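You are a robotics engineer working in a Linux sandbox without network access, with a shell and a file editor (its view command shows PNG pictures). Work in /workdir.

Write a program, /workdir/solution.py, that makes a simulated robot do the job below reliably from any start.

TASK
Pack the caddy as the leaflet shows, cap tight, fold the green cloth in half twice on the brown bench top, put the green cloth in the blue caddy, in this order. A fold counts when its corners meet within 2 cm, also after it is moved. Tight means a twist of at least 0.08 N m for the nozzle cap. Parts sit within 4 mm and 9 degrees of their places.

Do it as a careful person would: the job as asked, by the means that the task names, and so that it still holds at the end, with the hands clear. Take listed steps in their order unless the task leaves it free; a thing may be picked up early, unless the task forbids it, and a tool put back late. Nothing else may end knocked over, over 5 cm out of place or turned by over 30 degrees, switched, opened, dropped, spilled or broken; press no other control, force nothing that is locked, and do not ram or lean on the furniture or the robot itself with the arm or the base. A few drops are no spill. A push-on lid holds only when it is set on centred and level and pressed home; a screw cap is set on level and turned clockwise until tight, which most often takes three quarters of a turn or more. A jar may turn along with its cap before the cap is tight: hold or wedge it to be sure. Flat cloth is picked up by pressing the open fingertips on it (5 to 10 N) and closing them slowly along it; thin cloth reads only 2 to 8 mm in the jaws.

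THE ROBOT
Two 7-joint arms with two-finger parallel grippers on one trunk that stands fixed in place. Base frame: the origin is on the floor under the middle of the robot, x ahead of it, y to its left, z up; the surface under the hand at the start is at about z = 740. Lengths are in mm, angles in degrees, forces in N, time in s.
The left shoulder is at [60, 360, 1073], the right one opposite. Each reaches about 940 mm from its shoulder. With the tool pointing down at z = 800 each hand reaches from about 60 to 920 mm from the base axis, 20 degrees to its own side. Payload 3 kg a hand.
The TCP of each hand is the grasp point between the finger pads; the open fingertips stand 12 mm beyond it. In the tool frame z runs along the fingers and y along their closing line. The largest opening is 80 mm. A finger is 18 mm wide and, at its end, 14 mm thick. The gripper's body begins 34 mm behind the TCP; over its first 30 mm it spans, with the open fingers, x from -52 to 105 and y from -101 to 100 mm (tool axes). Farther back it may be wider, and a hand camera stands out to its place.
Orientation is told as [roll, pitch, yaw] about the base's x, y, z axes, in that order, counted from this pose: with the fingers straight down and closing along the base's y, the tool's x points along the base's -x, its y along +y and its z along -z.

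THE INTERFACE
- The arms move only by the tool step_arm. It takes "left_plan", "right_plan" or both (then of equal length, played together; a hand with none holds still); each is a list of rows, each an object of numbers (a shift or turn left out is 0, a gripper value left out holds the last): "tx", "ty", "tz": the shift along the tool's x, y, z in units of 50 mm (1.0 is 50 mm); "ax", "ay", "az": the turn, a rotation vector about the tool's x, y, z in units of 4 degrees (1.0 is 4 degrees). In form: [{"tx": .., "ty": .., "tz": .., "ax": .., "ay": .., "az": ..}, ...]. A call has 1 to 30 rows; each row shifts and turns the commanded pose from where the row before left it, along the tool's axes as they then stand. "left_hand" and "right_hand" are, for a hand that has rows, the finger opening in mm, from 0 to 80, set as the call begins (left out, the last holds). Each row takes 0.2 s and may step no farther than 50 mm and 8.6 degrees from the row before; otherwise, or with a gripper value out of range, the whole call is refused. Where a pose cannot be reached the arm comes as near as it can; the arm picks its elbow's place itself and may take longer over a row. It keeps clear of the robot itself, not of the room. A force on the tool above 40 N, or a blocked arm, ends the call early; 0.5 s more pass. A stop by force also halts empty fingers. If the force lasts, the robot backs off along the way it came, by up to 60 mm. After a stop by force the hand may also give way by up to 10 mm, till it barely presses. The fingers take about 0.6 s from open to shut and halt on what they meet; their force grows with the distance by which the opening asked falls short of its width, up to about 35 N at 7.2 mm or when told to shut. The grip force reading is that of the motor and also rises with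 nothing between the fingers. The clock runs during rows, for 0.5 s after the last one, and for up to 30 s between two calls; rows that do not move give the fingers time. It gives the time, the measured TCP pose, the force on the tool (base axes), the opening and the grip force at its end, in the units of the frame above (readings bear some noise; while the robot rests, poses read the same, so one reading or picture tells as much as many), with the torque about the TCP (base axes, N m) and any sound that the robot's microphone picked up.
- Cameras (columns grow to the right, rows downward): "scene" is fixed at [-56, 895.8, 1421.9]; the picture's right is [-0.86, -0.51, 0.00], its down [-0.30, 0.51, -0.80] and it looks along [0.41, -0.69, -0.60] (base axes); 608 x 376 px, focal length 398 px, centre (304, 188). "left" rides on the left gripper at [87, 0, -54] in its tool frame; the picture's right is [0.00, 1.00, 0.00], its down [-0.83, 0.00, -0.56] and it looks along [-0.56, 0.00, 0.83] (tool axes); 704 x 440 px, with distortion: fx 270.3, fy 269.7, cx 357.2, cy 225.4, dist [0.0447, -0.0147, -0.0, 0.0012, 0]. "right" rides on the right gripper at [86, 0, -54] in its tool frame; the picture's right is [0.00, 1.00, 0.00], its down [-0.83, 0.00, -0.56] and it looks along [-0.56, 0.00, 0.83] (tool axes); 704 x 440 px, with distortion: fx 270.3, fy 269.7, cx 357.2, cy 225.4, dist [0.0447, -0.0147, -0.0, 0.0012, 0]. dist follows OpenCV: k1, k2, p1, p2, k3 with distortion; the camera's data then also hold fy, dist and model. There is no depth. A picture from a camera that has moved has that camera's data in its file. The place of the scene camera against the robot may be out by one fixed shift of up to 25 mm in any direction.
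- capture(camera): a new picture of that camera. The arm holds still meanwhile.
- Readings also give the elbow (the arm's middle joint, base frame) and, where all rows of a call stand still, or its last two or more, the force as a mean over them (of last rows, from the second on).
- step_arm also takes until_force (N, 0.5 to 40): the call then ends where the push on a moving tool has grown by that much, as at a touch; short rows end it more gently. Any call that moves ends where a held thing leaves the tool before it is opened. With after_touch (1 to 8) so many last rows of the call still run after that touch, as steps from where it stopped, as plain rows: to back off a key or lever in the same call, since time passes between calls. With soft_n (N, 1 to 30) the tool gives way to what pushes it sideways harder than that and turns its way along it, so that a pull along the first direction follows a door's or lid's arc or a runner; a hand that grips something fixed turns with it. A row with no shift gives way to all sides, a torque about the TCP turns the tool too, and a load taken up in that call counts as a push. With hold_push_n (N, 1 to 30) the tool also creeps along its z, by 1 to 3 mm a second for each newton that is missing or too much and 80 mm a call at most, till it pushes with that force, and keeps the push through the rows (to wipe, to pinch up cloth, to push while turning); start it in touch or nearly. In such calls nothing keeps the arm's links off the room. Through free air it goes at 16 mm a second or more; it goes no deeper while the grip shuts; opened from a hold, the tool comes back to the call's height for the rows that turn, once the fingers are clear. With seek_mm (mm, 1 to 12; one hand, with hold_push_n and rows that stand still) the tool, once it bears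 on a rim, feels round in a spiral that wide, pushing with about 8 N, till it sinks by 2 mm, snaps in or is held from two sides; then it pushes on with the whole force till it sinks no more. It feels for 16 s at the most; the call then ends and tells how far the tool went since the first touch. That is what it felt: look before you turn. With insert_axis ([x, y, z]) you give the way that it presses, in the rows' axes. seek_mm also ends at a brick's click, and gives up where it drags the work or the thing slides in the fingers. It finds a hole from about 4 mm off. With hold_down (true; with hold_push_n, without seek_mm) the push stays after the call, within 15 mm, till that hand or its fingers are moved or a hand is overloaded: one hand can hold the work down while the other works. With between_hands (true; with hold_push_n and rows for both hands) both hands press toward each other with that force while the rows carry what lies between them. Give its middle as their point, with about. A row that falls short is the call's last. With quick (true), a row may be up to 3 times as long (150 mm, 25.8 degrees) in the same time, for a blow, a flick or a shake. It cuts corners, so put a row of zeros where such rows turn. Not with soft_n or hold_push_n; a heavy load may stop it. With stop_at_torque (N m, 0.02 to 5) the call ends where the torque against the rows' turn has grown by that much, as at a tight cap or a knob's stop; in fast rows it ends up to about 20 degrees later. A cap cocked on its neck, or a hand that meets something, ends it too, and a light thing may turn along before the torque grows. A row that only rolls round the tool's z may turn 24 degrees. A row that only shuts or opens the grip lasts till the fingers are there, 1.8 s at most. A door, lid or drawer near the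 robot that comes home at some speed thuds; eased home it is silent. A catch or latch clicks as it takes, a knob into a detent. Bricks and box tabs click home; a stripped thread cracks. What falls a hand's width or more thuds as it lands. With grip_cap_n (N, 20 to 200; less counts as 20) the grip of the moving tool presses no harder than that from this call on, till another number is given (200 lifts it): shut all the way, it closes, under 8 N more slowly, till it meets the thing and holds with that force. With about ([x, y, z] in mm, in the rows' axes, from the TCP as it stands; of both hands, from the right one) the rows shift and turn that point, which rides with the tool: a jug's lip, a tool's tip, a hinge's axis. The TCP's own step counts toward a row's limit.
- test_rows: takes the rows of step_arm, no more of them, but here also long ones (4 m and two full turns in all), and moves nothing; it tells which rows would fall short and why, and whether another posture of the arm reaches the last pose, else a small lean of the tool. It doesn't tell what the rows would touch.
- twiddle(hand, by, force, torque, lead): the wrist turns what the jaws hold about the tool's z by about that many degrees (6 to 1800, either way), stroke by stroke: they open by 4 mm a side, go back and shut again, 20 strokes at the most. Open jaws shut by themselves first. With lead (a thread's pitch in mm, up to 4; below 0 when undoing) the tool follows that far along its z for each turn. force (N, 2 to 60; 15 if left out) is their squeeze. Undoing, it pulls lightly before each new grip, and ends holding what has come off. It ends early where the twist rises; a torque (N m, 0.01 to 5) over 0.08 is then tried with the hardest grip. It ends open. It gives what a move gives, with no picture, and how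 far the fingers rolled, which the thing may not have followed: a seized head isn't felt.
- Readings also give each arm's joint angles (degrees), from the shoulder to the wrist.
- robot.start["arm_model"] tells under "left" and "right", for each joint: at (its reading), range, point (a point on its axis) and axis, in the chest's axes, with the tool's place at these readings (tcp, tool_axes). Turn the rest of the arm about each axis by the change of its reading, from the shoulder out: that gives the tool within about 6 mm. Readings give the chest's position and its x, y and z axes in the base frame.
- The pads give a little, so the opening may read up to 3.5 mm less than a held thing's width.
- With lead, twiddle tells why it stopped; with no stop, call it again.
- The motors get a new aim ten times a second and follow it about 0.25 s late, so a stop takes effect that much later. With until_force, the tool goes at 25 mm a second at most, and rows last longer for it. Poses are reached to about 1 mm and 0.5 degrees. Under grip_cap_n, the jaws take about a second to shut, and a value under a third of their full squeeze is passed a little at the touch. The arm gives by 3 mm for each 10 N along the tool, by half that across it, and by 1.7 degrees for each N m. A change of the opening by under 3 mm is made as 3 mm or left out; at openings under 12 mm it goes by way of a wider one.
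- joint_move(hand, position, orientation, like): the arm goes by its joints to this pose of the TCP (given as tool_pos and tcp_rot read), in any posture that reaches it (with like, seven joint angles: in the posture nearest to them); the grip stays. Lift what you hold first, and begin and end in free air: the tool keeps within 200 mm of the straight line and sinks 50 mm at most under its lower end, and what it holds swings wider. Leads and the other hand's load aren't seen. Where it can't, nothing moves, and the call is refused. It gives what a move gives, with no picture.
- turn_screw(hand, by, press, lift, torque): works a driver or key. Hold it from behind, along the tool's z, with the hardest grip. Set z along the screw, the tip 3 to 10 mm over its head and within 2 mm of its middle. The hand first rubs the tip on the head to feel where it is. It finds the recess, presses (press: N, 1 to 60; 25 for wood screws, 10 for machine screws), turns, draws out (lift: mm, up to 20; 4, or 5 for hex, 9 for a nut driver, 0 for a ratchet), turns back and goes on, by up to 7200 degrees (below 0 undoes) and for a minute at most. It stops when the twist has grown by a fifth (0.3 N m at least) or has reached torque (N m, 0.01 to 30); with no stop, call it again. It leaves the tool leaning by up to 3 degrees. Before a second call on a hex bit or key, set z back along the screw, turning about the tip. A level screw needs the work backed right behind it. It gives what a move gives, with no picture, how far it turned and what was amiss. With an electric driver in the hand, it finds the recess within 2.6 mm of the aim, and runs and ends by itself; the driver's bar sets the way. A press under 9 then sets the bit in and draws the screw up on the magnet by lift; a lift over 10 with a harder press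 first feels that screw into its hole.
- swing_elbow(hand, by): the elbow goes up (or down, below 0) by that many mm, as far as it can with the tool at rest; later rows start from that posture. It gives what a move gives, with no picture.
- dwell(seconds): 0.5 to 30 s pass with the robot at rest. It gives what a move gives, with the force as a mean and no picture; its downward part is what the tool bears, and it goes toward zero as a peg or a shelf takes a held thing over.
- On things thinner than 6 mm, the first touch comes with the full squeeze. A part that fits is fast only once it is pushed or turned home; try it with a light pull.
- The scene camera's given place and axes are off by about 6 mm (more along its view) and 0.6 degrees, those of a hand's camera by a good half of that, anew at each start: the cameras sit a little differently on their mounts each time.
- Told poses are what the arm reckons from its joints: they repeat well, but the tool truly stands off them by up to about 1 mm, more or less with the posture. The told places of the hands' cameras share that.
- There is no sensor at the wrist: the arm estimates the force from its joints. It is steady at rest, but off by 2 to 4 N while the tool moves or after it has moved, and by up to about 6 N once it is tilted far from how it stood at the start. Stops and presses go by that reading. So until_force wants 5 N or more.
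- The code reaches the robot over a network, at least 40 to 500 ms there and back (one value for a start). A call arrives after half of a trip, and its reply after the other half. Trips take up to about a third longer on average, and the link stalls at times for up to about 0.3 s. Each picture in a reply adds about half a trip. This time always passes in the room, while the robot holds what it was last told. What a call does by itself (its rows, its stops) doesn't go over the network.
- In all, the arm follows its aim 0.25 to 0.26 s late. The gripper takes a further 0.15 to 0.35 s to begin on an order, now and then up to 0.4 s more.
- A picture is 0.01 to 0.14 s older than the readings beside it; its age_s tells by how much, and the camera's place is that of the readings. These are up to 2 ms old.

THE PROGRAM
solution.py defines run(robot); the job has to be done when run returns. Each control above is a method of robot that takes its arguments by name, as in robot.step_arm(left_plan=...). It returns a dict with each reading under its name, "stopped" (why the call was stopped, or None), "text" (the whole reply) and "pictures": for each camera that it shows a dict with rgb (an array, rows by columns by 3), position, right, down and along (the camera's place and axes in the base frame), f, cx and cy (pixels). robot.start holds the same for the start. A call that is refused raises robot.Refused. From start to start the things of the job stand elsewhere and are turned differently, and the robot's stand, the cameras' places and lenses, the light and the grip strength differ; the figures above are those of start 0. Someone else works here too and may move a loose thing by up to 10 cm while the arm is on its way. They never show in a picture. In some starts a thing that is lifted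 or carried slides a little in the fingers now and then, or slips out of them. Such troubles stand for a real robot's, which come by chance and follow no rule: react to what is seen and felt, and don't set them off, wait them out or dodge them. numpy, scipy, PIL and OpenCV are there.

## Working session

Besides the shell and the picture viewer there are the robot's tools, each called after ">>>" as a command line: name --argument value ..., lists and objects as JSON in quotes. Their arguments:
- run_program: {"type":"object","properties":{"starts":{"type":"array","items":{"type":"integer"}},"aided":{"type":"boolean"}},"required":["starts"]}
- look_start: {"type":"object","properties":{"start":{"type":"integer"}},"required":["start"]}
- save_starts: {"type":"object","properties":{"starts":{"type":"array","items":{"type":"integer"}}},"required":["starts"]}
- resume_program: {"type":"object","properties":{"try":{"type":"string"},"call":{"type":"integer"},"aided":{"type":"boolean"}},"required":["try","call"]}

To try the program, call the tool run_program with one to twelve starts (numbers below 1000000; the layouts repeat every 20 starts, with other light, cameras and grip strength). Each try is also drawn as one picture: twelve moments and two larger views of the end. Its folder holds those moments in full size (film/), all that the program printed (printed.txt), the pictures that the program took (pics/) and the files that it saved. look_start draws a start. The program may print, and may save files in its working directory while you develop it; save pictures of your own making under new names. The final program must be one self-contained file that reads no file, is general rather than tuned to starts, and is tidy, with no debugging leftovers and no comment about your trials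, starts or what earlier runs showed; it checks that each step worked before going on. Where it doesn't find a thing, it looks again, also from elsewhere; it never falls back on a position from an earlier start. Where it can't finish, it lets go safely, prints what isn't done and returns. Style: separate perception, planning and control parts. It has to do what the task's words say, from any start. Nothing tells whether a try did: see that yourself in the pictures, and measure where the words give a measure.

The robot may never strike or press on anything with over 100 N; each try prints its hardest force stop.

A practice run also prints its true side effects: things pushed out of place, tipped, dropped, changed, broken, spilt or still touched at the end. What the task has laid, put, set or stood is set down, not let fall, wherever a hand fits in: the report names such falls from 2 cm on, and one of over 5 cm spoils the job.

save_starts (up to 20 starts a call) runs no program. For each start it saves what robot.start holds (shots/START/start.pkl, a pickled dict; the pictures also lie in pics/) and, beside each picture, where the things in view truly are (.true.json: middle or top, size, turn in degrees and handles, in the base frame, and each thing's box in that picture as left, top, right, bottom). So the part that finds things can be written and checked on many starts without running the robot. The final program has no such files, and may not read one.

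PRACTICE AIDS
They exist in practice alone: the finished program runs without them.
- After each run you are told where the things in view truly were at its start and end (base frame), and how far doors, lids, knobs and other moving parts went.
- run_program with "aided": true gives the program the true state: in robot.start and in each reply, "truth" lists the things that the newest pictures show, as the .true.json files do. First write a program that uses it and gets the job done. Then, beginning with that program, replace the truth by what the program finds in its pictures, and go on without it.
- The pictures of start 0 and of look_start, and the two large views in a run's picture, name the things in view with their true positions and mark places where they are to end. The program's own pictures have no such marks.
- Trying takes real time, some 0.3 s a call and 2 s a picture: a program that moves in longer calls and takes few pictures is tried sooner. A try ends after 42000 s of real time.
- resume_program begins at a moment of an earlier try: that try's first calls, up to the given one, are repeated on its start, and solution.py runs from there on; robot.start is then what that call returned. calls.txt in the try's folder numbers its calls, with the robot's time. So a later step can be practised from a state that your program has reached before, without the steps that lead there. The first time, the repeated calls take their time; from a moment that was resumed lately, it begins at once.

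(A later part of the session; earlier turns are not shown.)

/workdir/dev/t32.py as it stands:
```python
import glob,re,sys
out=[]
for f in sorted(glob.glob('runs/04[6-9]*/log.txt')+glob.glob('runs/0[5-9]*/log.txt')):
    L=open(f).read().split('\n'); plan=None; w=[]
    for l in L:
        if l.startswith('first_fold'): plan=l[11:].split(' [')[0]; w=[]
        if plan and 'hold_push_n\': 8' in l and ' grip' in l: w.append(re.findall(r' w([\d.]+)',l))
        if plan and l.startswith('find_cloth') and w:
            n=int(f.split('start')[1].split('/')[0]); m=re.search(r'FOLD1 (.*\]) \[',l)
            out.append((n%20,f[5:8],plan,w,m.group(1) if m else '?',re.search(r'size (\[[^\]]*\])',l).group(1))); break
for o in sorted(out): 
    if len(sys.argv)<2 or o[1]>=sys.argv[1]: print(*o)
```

```bash
cd /workdir; sed -n 560,622p runs/054_start680/log.txt | cut -c1-330; sed -n 3495,3556p runs/054_start686/log.txt | cut -c1-300
```

```text
prepare Bench(near=np.float64(243.0), left=np.float64(597.0)) err [-2.  11.4] [1.0s]
   #315 step_ t920(2890) enter  l [491.0, 302.8, 1128.0] [-0.2, 20.7, -89.9] F[1.8, 0.3, 0.9] w80.0 q[12, -19, 3, 130, -20, 75, -68] 
   #316 pic v107 step>find_cloth>look_from>look
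find_cloth size [404.3 325.2] full 0.98 centre [481.7 325.8] head -7.0 err [[1, -2], [1, 1], [2, -4], [3, -1]] own [[299, 512, 741], [262, 192, 741], [662, 142, 741], [698, 462, 741]] [0.4s]
first_fold c23 n120  r5(-7,0)[301 349 765] l5(172,0)[662 302 765] [1.4s]
   #317 step_ t924(2900) withdraw  l [490.6, 303.2, 1050.7] [-0.2, 20.8, -89.9] F[1.0, 0.5, 0.8] w80.0 q[12, -15, 3, 138, -22, 64, -64] 
   #318 joint t927(2907) enter  l [661.5, 303.1, 917.0] [0.2, 0.1, 172.5] F[-0.6, 0.2, 0.6] w80.0 q[-53, 43, 66, 112, -47, 58, -153] 
   #319 step_ t930(2918) enter  r [303.8, 327.5, 920.2] [0.0, -0.3, -7.0] F[-3.2, 1.9, -2.6] w80.0 q[41, 50, 42, 78, -35, 65, 94] ['right hand out of reach, approached as far as the arm can: row 15 (row 15: the arm would meet the other arm; short by 22.0 mm and 0.0 degrees)']
   #320 step_ t932(2924) play  r [303.2, 333.7, 895.6] [-0.1, 0.0, -7.0] F[-1.9, 0.5, -0.2] w49.9 q[31, 66, 65, 75, -60, 74, 103] l [661.9, 302.2, 906.8] [0.1, 0.1, 172.5] F[0.0, 1.4, 1.5] w49.9 q[-52, 44, 64, 112, -48, 57, -152] ['left hand out of reach, approached as far as the arm can: row 1 (row 1: the arm would meet the oth
== RECOVER
   #321 step_ t934(2928) grip  r [303.2, 333.7, 895.6] [-0.1, 0.0, -7.0] F[-2.0, 0.3, 0.0] w60.2 q[31, 66, 65, 75, -60, 74, 103] l [661.9, 302.2, 906.9] [0.1, 0.1, 172.5] F[0.1, 1.4, 1.4] w60.2 q[-52, 44, 64, 112, -48, 57, -152] 
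   #322 step_ t935(2930) withdraw  r [303.4, 333.5, 917.2] [-0.1, 0.0, -7.0] F[-1.7, 1.0, -1.2] w60.2 q[31, 65, 66, 74, -58, 76, 103] 
   #323 step_ t936(2933) withdraw  l [661.8, 302.5, 917.0] [0.1, 0.1, 172.5] F[0.7, 0.5, -1.6] w60.2 q[-53, 43, 65, 112, -47, 57, -153] 
   #324 step_ t937(2938) withdraw  r [375.9, 333.6, 983.4] [-0.1, 0.1, -7.0] F[-1.4, 0.4, -1.5] w60.2 q[33, 65, 67, 59, -56, 85, 92] ['right hand out of reach, approached as far as the arm can: row 4 (row 4: the arm would meet the other arm; short by 14.0 mm and 0.0 degrees)']
   #325 joint t941(2947) enter  r [479.9, -280.4, 1050.1] [0.2, 0.1, -0.1] F[-2.4, 1.1, -1.1] w60.2 q[10, -19, 1, 143, 0, 57, 10] 
   #326 step_ t942(2949) reach  r [480.0, -280.0, 1050.0] [-0.4, -0.1, 0.0] F[-1.8, 1.7, -0.5] w60.2 q[10, -19, 1, 143, 0, 57, 11] 
   #327 step_ t944(2955) withdraw  l [581.5, 301.5, 1050.2] [0.2, 0.1, 172.5] F[-0.9, 0.5, -0.2] w60.2 q[-84, 31, 98, 123, -34, 66, -156] 
   #328 joint t948(2967) enter  l [482.3, 298.2, 1049.9] [0.1, 20.9, -90.2] F[3.5, 1.4, 1.1] w60.2 q[16, -16, 0, 140, -22, 64, -63] 
   #329 step_ t949(2969) reach  l [482.3, 299.1, 1128.6] [-0.1, 20.5, -89.9] F[1.0, -0.1, 0.7] w60.2 q[16, -20, 1, 132, -20, 76, -67] 
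   #330 pic v108 step>find_cloth>look_from>look
find_cloth size [404.1 325. ] full 0.98 centre [482.  325.9] head -7.0 err [[1, -2], [1, 1], [2, -3], [3, -1]] own [[299, 512, 741], [262, 192, 741], [662, 142, 741], [698, 462, 741]] [0.4s]
first_fold c21 n120  r3(-7,0)[301 349 765] l5(172,0)[663 303 765] [1.4s]
   #331 step_ t952(2981) withdraw  l [481.5, 298.3, 1050.3] [-0.2, 20.7, -89.9] F[0.8, -0.1, 0.7] w60.2 q[15, -16, 0, 139, -22, 65, -63] 
   #332 joint t955(2990) enter  l [662.4, 302.2, 917.3] [-0.2, 0.1, 172.4] F[-0.5, 1.7, -0.9] w60.2 q[-53, 43, 66, 112, -48, 58, -152] 
   #333 step_ t960(3007) enter  r [307.6, 326.6, 918.3] [-0.2, -0.2, -6.9] F[-1.7, 0.8, 0.7] w60.2 q[42, 50, 41, 78, -34, 64, 94] ['right hand out of reach, approached as far as the arm can: row 15 (row 15: the arm would meet the other arm; short by 22.0 mm and 0.0 degrees)']
   #334 step_ t963(3017) play  r [305.0, 335.0, 894.0] [-0.2, -0.3, -7.4] F[-1.1, -0.6, -0.7] w49.9 q[31, 67, 65, 74, -60, 75, 103] l [662.7, 302.3, 906.6] [0.0, -0.2, 172.5] F[-0.6, 2.3, 1.8] w49.9 q[-52, 44, 65, 111, -48, 58, -152] ['left hand out of reach, approached as far as the arm can: row 1 (row 1: the arm would meet the
== RECOVER
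   #335 step_ t964(3022) grip  r [304.8, 335.1, 894.1] [-0.2, -0.2, -7.3] F[-1.2, -0.4, -0.7] w60.2 q[31, 67, 65, 74, -60, 75, 103] l [662.7, 302.3, 906.6] [0.0, -0.2, 172.5] F[-0.6, 2.3, 1.7] w60.2 q[-52, 44, 65, 111, -48, 58, -152] 
   #336 step_ t965(3025) withdraw  r [305.3, 334.4, 916.5] [-0.3, -0.2, -7.4] F[-1.2, -0.9, 0.0] w60.2 q[31, 65, 66, 74, -58, 76, 103] 
   #337 step_ t966(3028) withdraw  l [662.7, 302.5, 917.1] [0.0, -0.3, 172.5] F[-0.2, 0.9, -1.1] w60.2 q[-53, 43, 66, 111, -47, 58, -152] 
   #338 step_ t968(3033) withdraw  r [375.1, 335.2, 980.8] [-0.2, 0.0, -7.2] F[-1.8, -1.5, -1.1] w60.2 q[34, 64, 65, 59, -55, 84, 92] ['right hand out of reach, approached as far as the arm can: row 4 (row 4: the arm would meet the other arm; short by 18.0 mm and 0.0 degrees)']
   #339 joint t971(3042) enter  r [479.8, -280.5, 1050.6] [0.2, 0.1, 0.0] F[-2.6, 0.0, -0.9] w60.2 q[10, -19, 0, 142, 0, 57, 10] 
   #340 step_ t972(3045) reach  r [480.0, -279.4, 1049.3] [0.0, 0.2, 0.0] F[-2.3, -0.3, 0.7] w60.2 q[10, -19, 1, 142, 0, 57, 11] 
   #341 step_ t973(3050) withdraw  l [579.0, 302.6, 1049.1] [0.0, -0.1, 172.5] F[-0.2, 0.4, -1.0] w60.2 q[-85, 31, 99, 124, -34, 66, -157] 
   #342 joint t977(3062) enter  l [482.7, 298.4, 1049.8] [0.0, 20.5, -90.0] F[2.2, -0.6, 1.2] w60.2 q[15, -16, 0, 140, -22, 64, -63] 
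   #343 step_ t978(3066) reach  l [481.7, 298.5, 1129.3] [-0.1, 20.9, -90.1] F[2.0, -0.4, 0.0] w60.2 q[16, -20, 1, 132, -20, 76, -67] 
   #344 pic v109 step>find_cloth>look_from>look
find_cloth size [404.  325.2] full 0.98 centre [481.6 325.8] head -7.0 err [[1, -2], [1, 1], [1, -4], [3, -1]] own [[299, 512, 741], [262, 192, 741], [662, 142, 741], [698, 462, 741]] [0.4s]
first_fold c21 n120  r3(-7,0)[301 349 765] l5(172,0)[662 303 765] [1.4s]
   #345 step_ t982(3078) withdraw  l [481.6, 299.1, 1050.0] [-0.2, 21.0, -90.1] F[1.6, -1.0, 2.4] w60.2 q[15, -16, 1, 140, -22, 65, -63] 
   #346 joint t984(3087) enter  l [663.0, 302.8, 917.7] [0.1, 0.1, 172.7] F[-1.2, 0.5, -1.0] w60.2 q[-53, 43, 66, 112, -47, 58, -152] 
   #347 step_ t989(3102) enter  r [306.6, 329.6, 917.8] [-0.4, -0.1, -7.1] F[-2.6, 0.1, -0.1] w60.2 q[40, 52, 43, 77, -36, 66, 95] ['right hand out of reach, approached as far as the arm can: row 15 (row 15: the arm would meet the other arm; short by 21.0 mm and 0.0 degrees)']
   #348 step_ t991(3109) play  r [305.0, 335.8, 893.2] [-0.2, -0.1, -7.1] F[-1.1, 1.1, -1.1] w49.9 q[31, 68, 66, 74, -61, 75, 103] l [662.5, 302.2, 906.9] [0.0, 0.1, 172.8] F[0.6, -0.6, 0.4] w49.9 q[-52, 44, 64, 112, -48, 57, -152] ['left hand out of reach, approached as far as the arm can: row 1 (row 1: the arm would meet the o
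== RECOVER
   #349 step_ t993(3113) grip  r [305.0, 335.8, 893.2] [-0.2, -0.1, -7.1] F[-1.4, 1.0, -1.0] w60.2 q[31, 68, 66, 74, -61, 75, 103] l [662.5, 302.3, 906.5] [0.0, 0.1, 172.7] F[0.0, -0.5, 0.7] w60.2 q[-52, 44, 64, 112, -48, 57, -152] 
   #350 step_ t993(3115) withdraw  r [304.9, 335.7, 917.4] [-0.2, -0.2, -7.1] F[0.5, 1.6, -1.0] w60.2 q[31, 66, 67, 73, -60, 77, 103] 
   #351 step_ t994(3117) withdraw  l [662.5, 302.5, 916.1] [0.0, 0.1, 172.8] F[0.2, 0.4, -2.0] w60.2 q[-53, 43, 66, 112, -47, 58, -152] 
   #352 step_ t996(3122) withdraw  r [375.4, 335.7, 981.5] [-0.3, -0.1, -7.1] F[-0.3, -0.1, -1.9] w60.2 q[33, 66, 68, 58, -58, 86, 93] ['right hand out of reach, approached as far as the arm can: row 4 (row 4: the arm would meet the other arm; short by 18.0 mm and 0.0 degrees)']
   #353 joint t999(3132) enter  r [479.8, -280.7, 1050.2] [0.0, 0.1, -0.1] F[-1.1, 0.4, 1.0] w60.2 q[11, -19, 0, 142, 0, 57, 11] 
   #354 step_ t1000(3134) reach  r [480.6, -279.0, 1050.1] [-0.1, 0.2, -0.1] F[-0.4, -0.2, 0.8] w60.2 q[11, -19, 0, 142, 0, 57, 11] 
   #355 step_ t1002(3139) withdraw  l [580.1, 302.8, 1049.3] [-0.1, 0.3, 172.7] F[-0.3, 1.2, -1.7] w60.2 q[-85, 31, 99, 124, -34, 66, -156] 
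   #356 joint t1005(3149) enter  l [481.7, 298.4, 1050.6] [0.2, 20.9, -89.8] F[1.7, -0.3, -0.2] w60.2 q[16, -16, 0, 140, -22, 64, -63] 
   #357 step_ t1006(3153) reach  l [481.9, 299.1, 1128.4] [-0.3, 20.6, -90.0] F[1.8, -0.7, 0.4] w60.2 q[16, -20, 1, 132, -20, 76, -67] 
   #358 pic v110 step>find_cloth>look_from>look
find_cloth size [404.2 325.1] full 0.98 centre [481.7 325.8] head -7.0 err [[1, -2], [1, 1], [1, -4], [3, 0]] own [[299, 512, 741], [262, 192, 741], [662, 142, 741], [698, 462, 741]] [0.3s]
first_fold c21 n120  r3(-7,0)[301 349 765] l5(172,0)[662 303 765] [1.5s]
   #359 step_ t1009(3165) withdraw  l [481.9, 298.6, 1049.5] [-0.3, 20.7, -90.0] F[1.5, -0.8, 1.7] w60.2 q[15, -16, 0, 139, -22, 64, -63] 
   #360 joint t1012(3175) enter  l [662.6, 302.5, 916.7] [-0.1, 0.0, 172.5] F[-1.3, 1.0, 0.2] w60.2 q[-53, 43, 66, 112, -47, 58, -152] 
   #361 step_ t1017(3190) enter  r [306.0, 328.9, 919.9] [-0.1, 0.0, -7.0] F[-2.8, 1.1, -1.7] w60.2 q[41, 50, 42, 78, -34, 65, 94] ['right hand out of reach, approached as far as the arm can: row 15 (row 15: the arm would meet the other arm; short by 22.0 mm and 0.0 degrees)']
   #362 step_ t1019(3196) play  r [304.8, 334.6, 895.2] [0.0, -0.3, -7.0] F[-1.6, 2.1, -0.6] w49.9 q[31, 66, 64, 74, -60, 74, 103] l [662.4, 302.2, 906.6] [-0.1, 0.1, 172.6] F[1.0, -0.9, -0.1] w49.9 q[-52, 44, 64, 112, -48, 57, -152] ['left hand out of reach, approached as far as the arm can: row 1 (row 1: the arm would meet the
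== RECOVER
   #363 step_ t1020(3202) grip  r [304.8, 334.6, 895.2] [0.0, -0.3, -7.0] F[-1.7, 2.2, -0.8] w60.2 q[31, 66, 64, 74, -60, 74, 103] l [662.4, 302.2, 906.6] [-0.1, 0.1, 172.6] F[1.0, -0.8, -0.1] w60.2 q[-52, 44, 64, 112, -48, 57, -152] 
   #364 step_ t1021(3204) withdraw  r [304.6, 335.1, 916.9] [0.0, -0.3, -7.1] F[-0.6, -1.7, -0.7] w60.2 q[31, 65, 65, 74, -58, 76, 102] 
   #2328 step_ t4654(12172) withdraw  r [479.2, -281.4, 1048.5] [0.2, 0.1, -0.1] F[-0.3, 1.2, 0.3] w60.3 q[2, -20, 8, 143, 4, 57, 8] 
   #2329 step_ t4655(12174) withdraw  l [751.1, 343.3, 919.0] [0.2, 15.0, 172.7] F[-1.0, -0.2, -1.6] w60.0 q[-18, 30, 20, 106, -15, 31, -177] 
   #2330 step_ t4658(12179) enter  l [568.6, 339.6, 1128.2] [0.3, 20.9, -89.6] F[-0.7, -1.6, -2.3] w60.0 q[-2, -7, 11, 119, -20, 72, -74] 
   #2331 pic v524 step>find_cloth>look_from>look
find_cloth size [405.1 325.7] full 0.98 centre [569.8 367. ] head -7.2 err [[1, -2], [2, 2], [3, -4], [5, 0]] own [[386, 553, 741], [349, 234, 741], [748, 183, 741], [785, 502, 741]] [0.3s]
first_fold c55 n66  r33(-7,28)[389 391 765] l2(172,-15)[751 343 765] [0.7s]
   #2332 step_ t4663(12188) enter  l [750.3, 344.0, 918.2] [-0.2, 15.3, 172.3] F[0.3, -1.4, -1.6] w60.0 q[-17, 30, 19, 107, -14, 30, -178] 
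   #2333 step_ t4664(12190) withdraw  r [479.3, -281.5, 1048.5] [0.2, 0.1, -0.1] F[0.2, 0.6, 0.5] w60.3 q[2, -20, 8, 143, 4, 57, 8] 
   REFUSED joint_move it found no way there; nothing moved
   #2334 step_ t4666(12194) withdraw  l [632.1, 342.3, 1049.1] [-0.3, 15.1, 172.4] F[0.4, -1.3, -1.5] w60.0 q[-24, -1, 26, 128, 3, 38, -188] 
   #2335 joint t4669(12198) enter  l [750.9, 343.1, 919.0] [-0.2, 14.9, 172.3] F[-0.8, -0.4, -1.2] w60.0 q[-18, 30, 20, 106, -15, 31, -177] 
   #2336 step_ t4670(12199) withdraw  r [479.2, -281.4, 1048.5] [0.2, 0.1, -0.1] F[0.8, 0.9, 0.3] w60.3 q[2, -20, 8, 143, 4, 57, 8] 
   REFUSED joint_move it found no way there; nothing moved
   #2337 step_ t4672(12203) withdraw  l [632.1, 343.2, 1049.4] [-0.2, 15.0, 172.4] F[-0.7, -1.0, -0.9] w60.0 q[-26, -1, 28, 128, 3, 38, -188] 
   #2338 joint t4674(12206) enter  l [750.9, 342.3, 919.8] [0.0, 27.9, 172.4] F[-0.4, 0.2, -2.1] w60.0 q[-23, 30, 23, 114, -26, 12, -169] 
   #2339 step_ t4675(12208) withdraw  r [479.3, -281.5, 1048.5] [0.2, 0.1, -0.1] F[1.3, 0.8, -0.9] w60.3 q[2, -20, 8, 143, 4, 57, 8] 
   REFUSED joint_move it found no way there; nothing moved
   #2340 step_ t4677(12212) withdraw  l [675.0, 342.5, 1050.0] [0.1, 27.9, 172.4] F[-0.6, -0.7, -1.2] w60.0 q[-43, 4, 45, 128, 1, 21, -188] 
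   #2341 joint t4679(12215) enter  l [750.8, 342.4, 918.6] [0.2, 15.1, 172.5] F[-0.6, -1.4, -1.0] w60.0 q[-17, 30, 20, 106, -14, 31, -178] 
   #2342 step_ t4680(12217) withdraw  r [479.2, -281.4, 1048.5] [0.2, 0.1, -0.1] F[0.8, -1.3, -0.2] w60.3 q[2, -20, 8, 143, 4, 57, 8] 
   REFUSED joint_move it found no way there; nothing moved
   #2343 step_ t4683(12220) withdraw  l [633.3, 342.1, 1050.7] [0.0, 14.9, 172.5] F[-0.4, -0.6, -0.9] w60.0 q[-25, -1, 27, 127, 3, 39, -188] 
   #2344 joint t4684(12224) enter  l [750.4, 342.9, 918.9] [0.1, 14.8, 172.5] F[-0.8, -0.8, -1.3] w60.0 q[-18, 30, 20, 106, -15, 31, -177] 
   #2345 step_ t4686(12226) withdraw  r [479.2, -281.4, 1048.5] [0.2, 0.1, -0.1] F[0.5, -0.3, 0.5] w60.3 q[2, -20, 8, 143, 4, 57, 8] 
   REFUSED joint_move it found no way there; nothing moved
   #2346 step_ t4688(12230) withdraw  l [631.6, 343.7, 1049.6] [0.1, 14.9, 172.5] F[-1.0, -1.7, -1.9] w60.0 q[-27, -1, 28, 128, 4, 39, -189] 
   #2347 joint t4690(12232) enter  l [750.9, 343.0, 919.1] [0.2, 28.0, 172.6] F[-1.1, -1.0, -0.9] w60.0 q[-23, 30, 23, 114, -26, 11, -168] 
   #2348 step_ t4691(12234) withdraw  r [479.3, -281.4, 1048.5] [0.2, 0.1, -0.1] F[-0.9, -0.8, -1.5] w60.3 q[2, -20, 8, 143, 4, 57, 8] 
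   REFUSED joint_move it found no way there; nothing moved
== RECOVER
   #2349 step_ t4693(12237) grip  r [479.3, -281.4, 1048.5] [0.2, 0.1, -0.1] F[-1.0, -0.9, -1.5] w60.3 q[2, -20, 8, 143, 4, 57, 8] l [750.7, 343.1, 919.2] [0.2, 28.1, 172.6] F[-1.1, -1.0, -0.7] w60.0 q[-23, 30, 23, 114, -26, 11, -168] 
   #2350 step_ t4694(12239) withdraw  r [479.3, -281.4, 1048.5] [0.2, 0.1, -0.1] F[-0.9, -0.9, -1.5] w60.3 q[2, -20, 8, 143, 4, 57, 8] 
   #2351 step_ t4695(12241) withdraw  l [750.5, 342.8, 920.4] [0.2, 28.1, 172.6] F[-1.0, -0.9, -1.5] w60.0 q[-23, 30, 23, 114, -26, 11, -168] 
   #2352 step_ t4698(12247) enter  l [569.0, 339.3, 1129.2] [-0.1, 21.1, -89.9] F[-0.9, -1.6, -1.8] w60.0 q[-2, -7, 11, 119, -20, 73, -74] 
   #2353 pic v525 step>find_cloth>look_from>look
find_cloth size [405.1 325.8] full 0.98 centre [569.8 367.3] head -7.2 err [[1, -2], [2, 3], [3, -4], [5, 1]] own [[386, 553, 741], [349, 234, 741], [748, 183, 741], [785, 502, 741]] [0.3s]
first_fold c66 n90  r43(-7,28)[389 391 765] l4(172,-28)[751 343 765] [0.7s]
   #2354 step_ t4703(12262) enter  l [750.8, 343.3, 920.9] [-0.4, 27.8, 172.1] F[-0.8, -0.5, -1.7] w60.0 q[-22, 29, 22, 114, -25, 12, -170] 
   #2355 step_ t4704(12264) withdraw  r [479.3, -281.4, 1048.5] [0.2, 0.1, -0.1] F[0.3, -0.9, 0.4] w60.3 q[2, -20, 8, 143, 4, 57, 8] 
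   REFUSED joint_move it found no way there; nothing moved
   #2356 step_ t4707(12271) withdraw  l [676.2, 342.5, 1050.7] [-0.3, 27.8, 172.2] F[-1.9, -1.7, -1.2] w60.0 q[-41, 4, 43, 128, 0, 21, -187] 
   #2357 joint t4708(12275) enter  l [750.8, 343.0, 918.6] [-0.1, 15.0, 172.5] F[-0.7, -0.1, -1.0] w60.0 q[-17, 30, 19, 106, -14, 31, -177] 
   #2358 step_ t4709(12278) withdraw  r [479.2, -281.6, 1048.5] [0.2, 0.1, -0.1] F[0.5, -1.5, 0.1] w60.3 q[2, -20, 8, 143, 3, 57, 8] 
   REFUSED joint_move it found no way there; nothing moved
   #2359 step_ t4712(12287) withdraw  l [633.0, 343.7, 1050.3] [0.0, 15.1, 172.6] F[-0.7, -1.3, -2.1] w60.0 q[-25, -1, 26, 128, 3, 38, -188] 
   #2360 joint t4717(12304) enter  l [750.5, 343.8, 919.0] [0.0, -14.9, -7.7] F[-0.5, -1.0, -0.4] w60.0 q[-2, 29, 4, 107, 0, 30, -7] 
   #2361 step_ t4718(12307) withdraw  r [479.2, -281.5, 1048.5] [0.2, 0.1, -0.1] F[0.5, -0.5, -0.1] w60.3 q[2, -20, 8, 143, 4, 57, 8] 
   REFUSED joint_move it found no way there; nothing moved
   #2362 step_ t4721(12313) withdraw  l [632.5, 343.1, 1049.6] [0.0, -15.0, -7.7] F[-0.7, -0.4, -0.9] w60.0 q[-3, -1, 4, 128, 3, 38, -8] 
   #2363 joint t4726(12324) enter  l [750.7, 343.1, 918.7] [0.0, 15.1, 172.4] F[-0.7, -0.4, -0.9] w60.0 q[-18, 30, 20, 106, -15, 31, -177] 
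   #2364 step_ t4727(12327) withdraw  r [479.2, -281.5, 1048.5] [0.2, 0.1, -0.1] F[-0.7, -0.4, 0.5] w60.3 q[2, -20, 8, 143, 3, 57, 8] 
   REFUSED joint_move it found no way there; nothing moved
   #2365 step_ t4729(12333) withdraw  l [633.9, 343.4, 1049.6] [0.1, 15.2, 172.5] F[-0.1, -1.3, -1.6] w60.0 q[-27, -1, 28, 128, 4, 38, -188] 
   #2366 joint t4731(12340) enter  l [750.8, 342.9, 918.6] [0.2, 15.1, 172.5] F[-1.7, -0.7, -2.1] w60.0 q[-16, 30, 18, 106, -13, 30, -178] 
   #2367 step_ t4732(12342) withdraw  r [479.2, -281.6, 1048.5] [0.2, 0.1, -0.1] F[-0.1, 0.3, -0.6] w60.3 q[2, -20, 8, 143, 3, 57, 8] 
   REFUSED joint_move it found no way there; nothing moved
   #2368 step_ t4735(12352) withdraw  l [632.6, 343.1, 1050.5] [0.0, 15.0, 172.5] F[-0.4, -0.6, -1.6] w60.0 q[-23, -1, 25, 128, 3, 38, -188] 
   #2369 joint t4737(12358) enter  l [751.0, 342.8, 919.7] [0.0, 27.9, 172.5] F[-1.8, -1.2, -1.7] w60.0 q[-22, 30, 22, 114, -25, 12, -169] 
   #2370 step_ t4738(12360) withdraw  r [479.2, -281.5, 1048.5] [0.2, 0.1, -0.1] F[0.8, 0.5, -0.2] w60.3 q[2, -20, 8, 143, 3, 57, 8] 
   REFUSED joint_move it found no way there; nothing moved
== RECOVER
   #2371 step_ t4739(12365) grip  r [479.2, -281.5, 1048.5] [0.2, 0.1, -0.1] F[0.8, 0.4, -0.2] w60.3 q[2, -20, 8, 143, 3, 57, 8] l [750.8, 342.8, 919.8] [0.0, 28.0, 172.6] F[-1.7, -1.3, -1.8] w60.0 q[-22, 30, 22, 114, -25, 11, -169] 
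```

```bash
cd /workdir; python3 dev/t32.py | cut -c1-230
```

```text
0 047 c23 n150  r3(-7,0)[302 347 765] l0(-7,0)[664 303 765] [['3.1', '2.9']] [[7, -5], [5, -3]] [417.7 170.3]
0 049 c23 n150  r4(-7,0)[301 350 765] l0(172,0)[663 303 765] [['2.9', '2.5']] [[4, -2]] [417.3 171.5]
0 050 c23 n120  r4(-7,0)[301 349 765] l0(-7,0)[662 303 765] [['2.2', '2.6']] [[4, -2]] [417.3 170.2]
0 052 c23 n120  r4(-7,0)[303 349 765] l0(-7,0)[664 302 765] [['3.1', '3.3']] [[7, -4], [5, 1]] [417.  168.4]
0 053 c22 n120  r3(-7,0)[299 350 765] l0(-7,0)[663 306 765] [['2.9', '3.1']] [[9, -7], [5, 0]] [421.5 171.3]
1 046 c33 n150  r10(-177,-28)[446 302 765] l3(-177,-15)[811 319 765] [['2.8', '3.1']] [[6, -5], [6, -2]] [407.6 163.8]
1 047 c27 n150  r10(-176,-28)[450 299 765] l9(-176,-15)[814 320 765] [['2.8', '2.8']] [[6, -5], [5, -2]] [408.5 165.2]
1 048 c25 n150  r7(3,28)[451 299 765] l9(-176,-15)[814 320 765] [['2.5', '2.2']] [[6, -3]] [408.4 163.7]
1 048 c26 n150  r8(3,28)[451 299 765] l9(-176,-15)[815 319 765] [['2.9', '2.2']] [[6, -5], [5, -3]] [408.  164.1]
1 048 c26 n150  r8(3,28)[451 300 765] l9(-176,-15)[814 320 765] [['2.7', '2.9']] [[8, -6], [6, -1]] [408.  163.6]
1 048 c26 n150  r8(3,28)[451 301 765] l9(-176,-15)[814 320 765] [['2.9', '3.1']] [[6, -5], [5, -3]] [408.  164.6]
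1 050 c26 n120  r8(3,28)[452 301 765] l9(-176,-15)[815 322 765] [['2.7', '2.1']] [[9, -5], [7, -1]] [408.4 163.1]
1 053 c26 n120  r8(3,28)[452 300 765] l9(-176,-15)[816 320 765] [['2.8', '2.7']] [[7, -4], [7, 0]] [407.4 164.1]
2 052 c42 n12  r9(-5,28)[456 302 765] l9(174,-15)[819 270 765] [['2.9', '2.6']] [[6, -5], [6, 0]] [408.  163.7]
2 054 c41 n12  r8(-4,28)[455 303 765] l9(175,-15)[818 271 765] [['2.2', '3.1']] [[8, -6], [7, 1]] [409.  164.1]
3 046 c8 n150  r2(9,15)[412 268 765] l6(-170,0)[771 330 765] [['4.1', '3.1']] [[5, -3]] [408.5 164.2]
3 047 c8 n150  r2(9,15)[413 267 765] l6(-170,0)[772 328 765] [['2.3', '2.8']] [[5, -4]] [408.  163.8]
3 048 c8 n150  r2(9,15)[411 267 765] l6(-170,0)[770 328 765] [['2.9', '2.1']] [[5, -4], [5, -5]] [408.5 163.6]
3 048 c8 n150  r2(9,15)[411 269 765] l6(-170,0)[771 330 765] [['2.2', '2.4']] [[6, -3]] [408.  162.9]
3 048 c8 n150  r2(9,15)[412 268 765] l6(-170,0)[771 329 765] [['2.8', '2.8']] [[5, -5], [5, -2]] [407.1 163.6]
3 048 c8 n150  r2(9,15)[412 268 765] l6(-170,0)[771 329 765] [['2.9', '2.9']] [[5, -4], [5, -4]] [406.5 163.6]
3 048 c8 n150  r2(9,15)[413 267 765] l6(-170,0)[771 327 765] [['2.9', '3.1']] [[6, -5], [5, -5]] [407.8 163.6]
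3 048 c8 n150  r2(9,15)[413 267 765] l6(-170,0)[772 328 765] [['3.2', '2.2']] [[4, -5]] [407.1 163.5]
3 048 c8 n150  r2(9,15)[413 268 765] l6(-170,0)[772 327 765] [['3.2', '3.1']] [[5, -4], [5, -3]] [407.  163.6]
3 048 c8 n150  r2(9,15)[413 269 765] l6(-170,0)[771 329 765] [['3.5', '3.1']] [[6, -4], [5, -2]] [408.6 163.2]
3 049 c8 n150  r2(9,15)[410 269 765] l6(-170,0)[769 328 765] [['2.9', '2.8']] [[5, -3], [3, -2]] [406.1 163.7]
3 050 c8 n120  r2(9,15)[412 268 765] l6(-170,0)[771 330 765] [['2.8', '2.2']] [[6, -4], [5, -3]] [407.1 162.6]
3 053 c8 n120  r2(9,15)[414 267 765] l6(-170,0)[773 328 765] [['3.7', '3.4']] [[5, -4], [4, -5]] [408.1 164.1]
3 054 c9 n120  r3(9,15)[414 267 765] l6(-170,0)[773 328 765] [['2.8', '3.0']] [[6, -4], [5, -2]] [408.1 164.1]
4 046 c22 n150  r3(171,-15)[372 276 765] l6(-8,15)[731 219 765] [['2.4', '2.2']] [[6, -4]] [408.3 163.9]
4 047 c25 n150  r5(171,-15)[374 275 765] l6(-8,15)[734 220 765] [['3.1', '2.9']] [[6, -3], [6, -2]] [407.6 164.1]
4 049 c24 n150  r5(-8,15)[375 274 765] l6(-8,15)[735 221 765] [['3.1', '2.9']] [[7, -4], [7, 2]] [408.5 164.1]
4 050 c24 n120  r4(-8,15)[374 275 765] l6(-8,15)[734 221 765] [['2.9', '3.6']] [[7, -4], [7, 0]] [408.  164.6]
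4 052 c24 n120  r4(-8,15)[375 274 765] l6(-8,15)[735 221 765] [['4.3', '2.9']] [[8, -6], [7, 2]] [408.5 164.2]
4 053 c24 n120  r5(-8,15)[374 274 765] l6(-8,15)[734 220 765] [['2.4', '2.7']] [[9, -7], [7, 1]] [408.5 163.7]
5 046 c3 n150  r2(14,15)[422 205 765] l1(-165,0)[774 298 765] [['2.7', '2.7']] [[4, -4], [5, -3]] [408.  163.4]
5 049 c3 n150  r2(14,15)[423 204 765] l1(-165,0)[775 297 765] [['3.1', '3.5']] [[5, -4], [5, -3]] [406.6 163.1]
5 050 c3 n120  r2(14,15)[423 206 765] l1(-165,0)[775 298 765] [['3.1', '2.7']] [[6, -4], [6, 0]] [408.5 164.2]
5 052 c3 n120  r2(14,15)[421 205 765] l1(-165,0)[774 297 765] [['2.3', '2.3']] [[5, -4], [3, -3]] [407.  163.1]
5 053 c3 n120  r2(14,15)[421 206 765] l1(-165,0)[774 298 765] [['2.7', '2.5']] [[6, -3], [5, 0]] [408.  162.7]
5 054 c4 n120  r3(14,15)[423 205 765] l1(-165,0)[775 297 765] [['2.9', '2.7']] [[6, -4], [6, 1]] [407.5 164.1]
6 046 c27 n150  r7(172,-28)[399 323 765] l2(-7,15)[757 274 765] [['2.8', '2.5']] [[6, -1]] [408.3 163.7]
6 049 c30 n150  r11(172,-28)[400 322 765] l2(-7,15)[756 274 765] [['2.6', '2.9']] [[6, -4], [5, -1]] [406.  162.2]
6 050 c30 n120  r10(172,-28)[401 321 765] l2(-7,15)[756 271 765] [['3.2', '3.2']] [[6, -3], [5, 1]] [405.5 163.2]
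6 052 c30 n120  r10(172,-28)[402 320 765] l2(172,-15)[760 274 765] [['2.8', '3.1']] [[7, -4], [6, 1]] [408.5 163.6]
6 053 c31 n120  r10(173,-28)[400 320 765] l2(173,-15)[759 277 765] [['2.7', '2.7']] [[6, -4], [6, 0]] [408.  163.5]
7 047 c6 n150  r0(1,0)[383 155 765] l6(1,0)[747 168 765] [['2.4', '2.7']] [[7, -5]] [408.  163.6]
7 049 c6 n150  r0(2,0)[381 156 765] l6(2,0)[744 170 765] [['2.2', '2.8']] [[8, -1]] [408.9 162.8]
7 050 c4 n120  r4(2,15)[381 156 765] l0(-177,0)[744 169 765] [['3.1', '3.5']] [[7, -3], [6, 1]] [406.5 163.1]
7 052 c6 n120  r0(1,0)[380 156 765] l6(1,0)[743 168 765] [['2.8', '2.4']] [[6, -1]] [407.5 163.1]
7 053 c4 n120  r4(2,15)[382 156 765] l0(-177,0)[745 169 765] [['2.7', '2.1']] [[4, -4], [5, -4]] [407.4 163.5]
7 054 c8 n120  r6(-178,-15)[381 156 765] l0(-178,0)[745 168 765] [['2.6', '2.6']] [[6, -4], [6, -1]] [407.1 163.1]
8 054 c20 n120  r8(-179,-28)[406 295 765] l6(-179,-15)[769 302 765] [['2.8', '2.3']] [[6, -3], [6, -1]] [406.6 163.1]
9 046 c7 n150  r4(174,-28)[390 159 765] l2(174,-15)[752 123 765] [['2.7', '2.7']] [[7, -6], [7, 1]] [409.  164.1]
9 047 c9 n150  r7(174,-28)[392 160 765] l2(174,0)[753 124 765] [['2.4', '3.0']] [[7, -3]] [407.5 163.4]
9 049 c9 n150  r7(174,-28)[390 160 765] l2(174,-15)[752 125 765] [['2.6', '2.2']] [[6, -4], [6, -1]] [407.5 163.6]
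9 050 c9 n120  r7(174,-28)[390 161 765] l2(174,-15)[752 124 765] [['3.1', '2.8']] [[7, -4], [7, 0]] [407.9 163.7]
9 053 c9 n120  r7(174,-28)[391 159 765] l2(174,-15)[753 122 765] [['2.8', '2.8']] [[7, -5], [8, 1]] [408.  163.7]
10 049 c11 n150  r7(-179,-28)[423 158 765] l3(-179,-15)[789 161 765] [['2.6', '2.6']] [[7, -4], [6, 1]] [408.5 164.1]
10 050 c11 n120  r2(0,15)[422 157 765] l9(-179,-15)[787 160 765] [['2.7', '2.3']] [[8, -1]] [408.5 163.6]
10 053 c11 n120  r2(0,15)[424 158 765] l9(-179,-15)[788 161 765] [['2.9', '2.9']] [[7, -4], [7, 1]] [408.  163.7]
11 052 c11 n120  r7(-178,-28)[427 155 765] l4(-178,-15)[792 163 765] [['2.8', '2.8']] [[6, -4], [6, 1]] [408.5 163.7]
12 046 c28 n150  r7(172,-15)[355 353 765] l0(-7,0)[716 303 765] [['2.6', '2.3']] [[6, -5], [6, -6]] [407.2 163.5]
12 047 c29 n150  r8(-7,15)[354 353 765] l2(-7,15)[716 304 765] [['2.5', '3.0']] [[6, -5], [7, -1]] [408.5 164.1]
12 049 c28 n150  r8(-7,15)[355 353 765] l0(-7,0)[716 302 765] [['2.8', '2.4']] [[5, -4], [6, -4]] [408.3 164.1]
12 050 c28 n120  r8(-7,15)[354 353 765] l2(-7,15)[714 302 765] [['2.9', '2.9']] [[7, -4], [7, 1]] [407.5 163.2]
12 052 c28 n120  r8(-7,15)[355 353 765] l0(-7,0)[717 305 765] [['2.7', '2.9']] [[5, -4], [5, -2]] [406.6 163.7]
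12 053 c28 n120  r8(-7,15)[355 353 765] l2(-7,15)[717 303 765] [['3.0', '2.8']] [[7, -3], [7, 0]] [409.1 164.6]
13 046 c34 n150  r5(179,-28)[502 233 765] l14(179,-28)[865 227 765] [['2.9', '2.7']] [[6, -5], [7, 0]] [408.  163.7]
13 054 c39 n120  r8(178,-28)[506 233 765] l14(178,-28)[870 226 765] [['3.3', '3.7']] [[7, -4], [7, -1]] [409.  163.6]
14 046 c26 n150  r4(174,-28)[483 220 765] l18(174,-28)[845 182 765] [['2.7', '2.6']] [[8, -6], [8, -2]] [408.3 163.2]
14 047 c30 n150  r6(-6,28)[485 220 765] l18(173,-28)[847 182 765] [['3.0', '2.7']] [[7, -5], [7, -1]] [407.5 162.7]
14 049 c29 n150  r6(-5,28)[484 219 765] l18(174,-28)[847 182 765] [['2.8', '2.8']] [[6, -4], [7, 1]] [408.4 163.2]
14 050 c31 n120  r6(174,-28)[486 222 765] l18(174,-28)[848 184 765] [['2.2', '2.6']] [[8, -7], [8, 1]] [408.3 163.6]
14 052 c30 n120  r7(174,-28)[485 221 765] l18(174,-28)[847 183 765] [['4.4', '3.0']] [[7, -5], [7, 0]] [408.5 163.2]
14 053 c29 n120  r7(174,-28)[483 219 765] l18(174,-28)[846 183 765] [['2.8', '3.1']] [[7, -5], [7, 2]] [408.5 163.6]
15 046 c40 n124  r12(171,-28)[443 348 765] l2(-8,15)[804 296 765] [['2.9', '2.6']] [[9, -7], [8, 1]] [409.  163.6]
15 049 c38 n150  r12(-8,28)[440 347 765] l3(-8,15)[800 296 765] [['2.9', '2.9']] [[7, -5], [6, 1]] [407.9 164.1]
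15 050 c38 n120  r12(-8,28)[438 347 765] l3(-8,15)[800 296 765] [['2.7', '2.3']] [[6, -4], [6, 1]] [407.6 163.2]
15 053 c39 n120  r12(-7,28)[439 347 765] l3(-7,15)[800 297 765] [['2.9', '2.9']] [[6, -4], [6, 1]] [408.5 164.1]
15 054 c40 n120  r13(-8,28)[440 348 765] l3(-8,15)[801 297 765] [['0.0', '2.6'], ['1.9']] [] [400.8 169.8]
16 052 c12 n120  r3(8,15)[357 305 765] l4(-171,0)[718 360 765] [['2.7', '2.7']] [[6, -4], [6, -2]] [409.  164.6]
17 049 c15 n150  r7(170,-28)[391 208 765] l2(170,-15)[750 151 765] [['2.4', '2.8']] [[7, -7], [7, 1]] [408.  163.2]
17 052 c15 n120  r7(170,-28)[391 209 765] l2(170,-15)[751 151 765] [['2.7', '2.4']] [[7, -4], [7, 1]] [408.5 164.3]
17 054 c14 n120  r7(171,-28)[391 208 765] l2(171,-15)[751 152 765] [['2.6', '2.9']] [[6, -4], [7, 1]] [408.  163.6]
18 052 c12 n120  r2(0,15)[383 266 765] l5(0,0)[747 269 765] [['2.9', '2.9']] [[7, -4], [5, 1]] [407.  163.6]
18 054 c15 n120  r5(-179,-15)[383 265 765] l5(0,0)[747 270 765] [['2.6', '2.3']] [[6, -5], [6, -4]] [408.5 163.8]
19 054 c16 n120  r7(-177,-28)[439 227 765] l3(-177,-15)[803 240 765] [['2.7', '2.7']] [[6, -5], [5, -1]] [409.5 164.7]
```

```bash
cd /workdir; grep -n "^find_cloth\|^first_fold\|^shoves\|^prepare\|PACKED" runs/054_start686/log.txt | cut -c1-260; grep -n "^find_cloth\|^first_fold\|^shoves\|^prepare\|PACKED" runs/053_start666/log.txt | head -4| cut -c1-260; grep -n -A8 "^first_fold" runs/053_start660/log.txt | head -12 | cut -c1-330; cat dev/ld.py
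```

```text
3423:== PACKED False
3434:prepare Bench(near=np.float64(347.0), left=np.float64(599.0)) err [-3.9  9.9] [1.1s]
3437:find_cloth size [405.2 325.8] full 0.98 centre [569.7 366.9] head -7.2 err [[0, -2], [2, 2], [3, -4], [5, 0]] own [[386, 553, 741], [349, 234, 741], [748, 183, 741], [785, 502, 741]] [0.3s]
3438:first_fold c61 n30  r37(-7,28)[389 391 765] l4(172,-28)[751 343 765] [0.7s]
3468:find_cloth size [405.2 325.9] full 0.98 centre [569.8 367.3] head -7.2 err [[1, -2], [2, 2], [3, -4], [5, 1]] own [[386, 553, 741], [349, 234, 741], [748, 183, 741], [785, 502, 741]] [0.3s]
3469:first_fold c56 n66  r33(172,-28)[389 391 765] l2(172,-15)[751 343 765] [0.7s]
3499:find_cloth size [405.1 325.7] full 0.98 centre [569.8 367. ] head -7.2 err [[1, -2], [2, 2], [3, -4], [5, 0]] own [[386, 553, 741], [349, 234, 741], [748, 183, 741], [785, 502, 741]] [0.3s]
3500:first_fold c55 n66  r33(-7,28)[389 391 765] l2(172,-15)[751 343 765] [0.7s]
3530:find_cloth size [405.1 325.8] full 0.98 centre [569.8 367.3] head -7.2 err [[1, -2], [2, 3], [3, -4], [5, 1]] own [[386, 553, 741], [349, 234, 741], [748, 183, 741], [785, 502, 741]] [0.3s]
3531:first_fold c66 n90  r43(-7,28)[389 391 765] l4(172,-28)[751 343 765] [0.7s]
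18:prepare Bench(near=np.float64(345.0), left=np.float64(601.0)) err [ 0.3 15.3] [0.8s]
21:find_cloth size [404.7 325.1] full 0.98 centre [568.5 368.7] head -7.0 err [[0, -1], [0, 3], [2, -2], [3, 2]] own [[386, 553, 741], [349, 234, 741], [748, 183, 741], [785, 502, 741]] [0.2s]
22:first_fold c62 n90  r37(172,-28)[388 392 765] l4(172,-28)[749 345 765] [0.5s]
52:find_cloth size [404.4 325. ] full 0.98 centre [568.3 368.7] head -7.1 err [[0, -1], [0, 3], [2, -1], [3, 2]] own [[386, 553, 741], [349, 234, 741], [748, 183, 741], [785, 502, 741]] [0.4s]
22:first_fold c22 n120  r3(-7,0)[299 350 765] l0(-7,0)[663 306 765] [0.9s]
23-   #18 step_ t27(74) enter  l [663.5, 305.6, 918.1] [-0.1, -0.3, -6.6] F[0.1, -0.3, 0.0] w80.1 q[6, 21, -1, 115, 1, 44, -2] 
24-   #19 step_ t30(82) enter  r [300.1, 349.5, 916.7] [-0.1, 0.0, -7.2] F[1.8, 0.0, 0.1] w80.1 q[55, 49, 24, 72, -20, 64, 88] 
25-   #20 step_ t32(85) play  r [299.5, 350.8, 845.3] [0.0, 0.0, -7.0] F[-0.9, -1.1, 1.0] w50.0 q[56, 54, 22, 72, -21, 57, 88] l [664.0, 305.0, 845.7] [-0.1, -0.3, -6.8] F[0.0, 2.4, 0.9] w50.0 q[6, 28, -1, 115, 1, 36, -2] 
26-   #21 pic v007 step>fold_sheet>confirm>look
27-   #22 step_ t34(89) play  r [299.2, 350.6, 765.2] [0.0, 0.1, -7.0] F[-0.7, 0.0, 0.1] w50.0 q[58, 63, 20, 69, -22, 52, 89] l [664.0, 305.2, 765.8] [-0.1, -0.3, -6.8] F[-0.8, 0.9, -1.9] w50.0 q[6, 38, -1, 113, 1, 28, -2] 
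28-   #23 step_ t36(103) touch_down {'until_force': 5} r [299.7, 350.8, 754.2] [0.0, 0.1, -7.0] F[1.2, 0.7, 1.6] w50.0 q[58, 64, 19, 68, -22, 51, 88] ["stopped in row 10 (right hand): the force on the tool changed by as much as was asked; the commanded pose now lies on the row's line, as far along as the tool got"]
29-   #24 step_ t39(121) touch_down {'until_force': 5} l [663.8, 305.3, 754.6] [-0.1, -0.3, -6.8] F[1.6, -0.3, 0.7] w50.0 q[6, 40, -1, 112, 1, 27, -2] ["stopped in row 10 (left hand): the force on the tool changed by as much as was asked; the commanded pose now lies on the row's line, as far along as the tool got"]
30-   #25 step_ t45(171) grip {'hold_push_n': 8} r [300.4, 351.6, 753.6] [0.1, -0.2, -7.1] F[2.1, 0.3, 8.3] w2.9 q[58, 64, 19, 68, -22, 51, 89] l [664.6, 304.4, 754.0] [-0.3, -0.5, -6.8] F[-0.7, 0.4, 8.0] w3.1 q[6, 40, 0, 112, 1, 27, -3] 
import glob,pickle,os,sys,time
for _f in sorted(glob.glob('/workdir/src/[a-y]_*.py')): exec(compile(open(_f).read(),_f,'exec'))
np.set_printoptions(precision=2,suppress=True,linewidth=200)
def load(f): return pickle.load(open(f,'rb'))
def draw(view,items,scale=3,crop=True,pad=15):
    im=cv2.resize(view.rgb[...,::-1].clip(0,255).astype(np.uint8),None,fx=scale,fy=scale,interpolation=cv2.INTER_CUBIC); allp=[]
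    for shape,pose in items:
        e=shape.visible_edges(pose.inverse()@view.pose.p); P=pose@e.points; P=P[view.shows(P)] if len(P) else P
        if not len(P): continue
        px=view.pixels(P); allp.append(px)
        for u in (px+.5)*scale-.5: cv2.circle(im,tuple(int(round(a*8)) for a in u),8,(0,255,0),-1,cv2.LINE_AA,3)
    if crop and allp:
        a=np.vstack(allp); lo=np.maximum(a.min(0)-pad,0)*scale; hi=(a.max(0)+pad)*scale; im=im[int(lo[1]):int(hi[1]),int(lo[0]):int(hi[0])]
    return im
def sheet(ims,cols,size=None,f='/workdir/dev/v.png'):
    w,h=size or (max(i.shape[1] for i in ims),max(i.shape[0] for i in ims)); out=np.zeros((-(-len(ims)//cols)*h,cols*w,3),np.uint8)
    for k,i in enumerate(ims):
        s=min(w/i.shape[1],h/i.shape[0]); i=cv2.resize(i,(min(w,int(i.shape[1]*s)),min(h,int(i.shape[0]*s))),interpolation=cv2.INTER_AREA if s<1 else cv2.INTER_CUBIC) if size else i
        out[k//cols*h:k//cols*h+i.shape[0],k%cols*w:k%cols*w+i.shape[1]]=i
    cv2.imwrite(f,out)
def rec(f):
    d=load(f); d['pic']['rgb']=cv2.imdecode(d['pic']['rgb'],1); r=d['reading']; h=d['cam']
    if h in HANDS:
        d['tool']=Pose(r[h+'_tool_pos'],Rotation.from_euler('xyz',r[h+'_tcp_rot'],degrees=True).as_matrix()@TOOL_DOWN)
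        d['view']=View(d['pic'],Pose(*d['mount']),d['tool'],r[h+'_grip_width'])
    else: d['view']=View(d['pic'])
    d['scene']={k:Pose(*v) for k,v in d['scene'].items()}; return d
```

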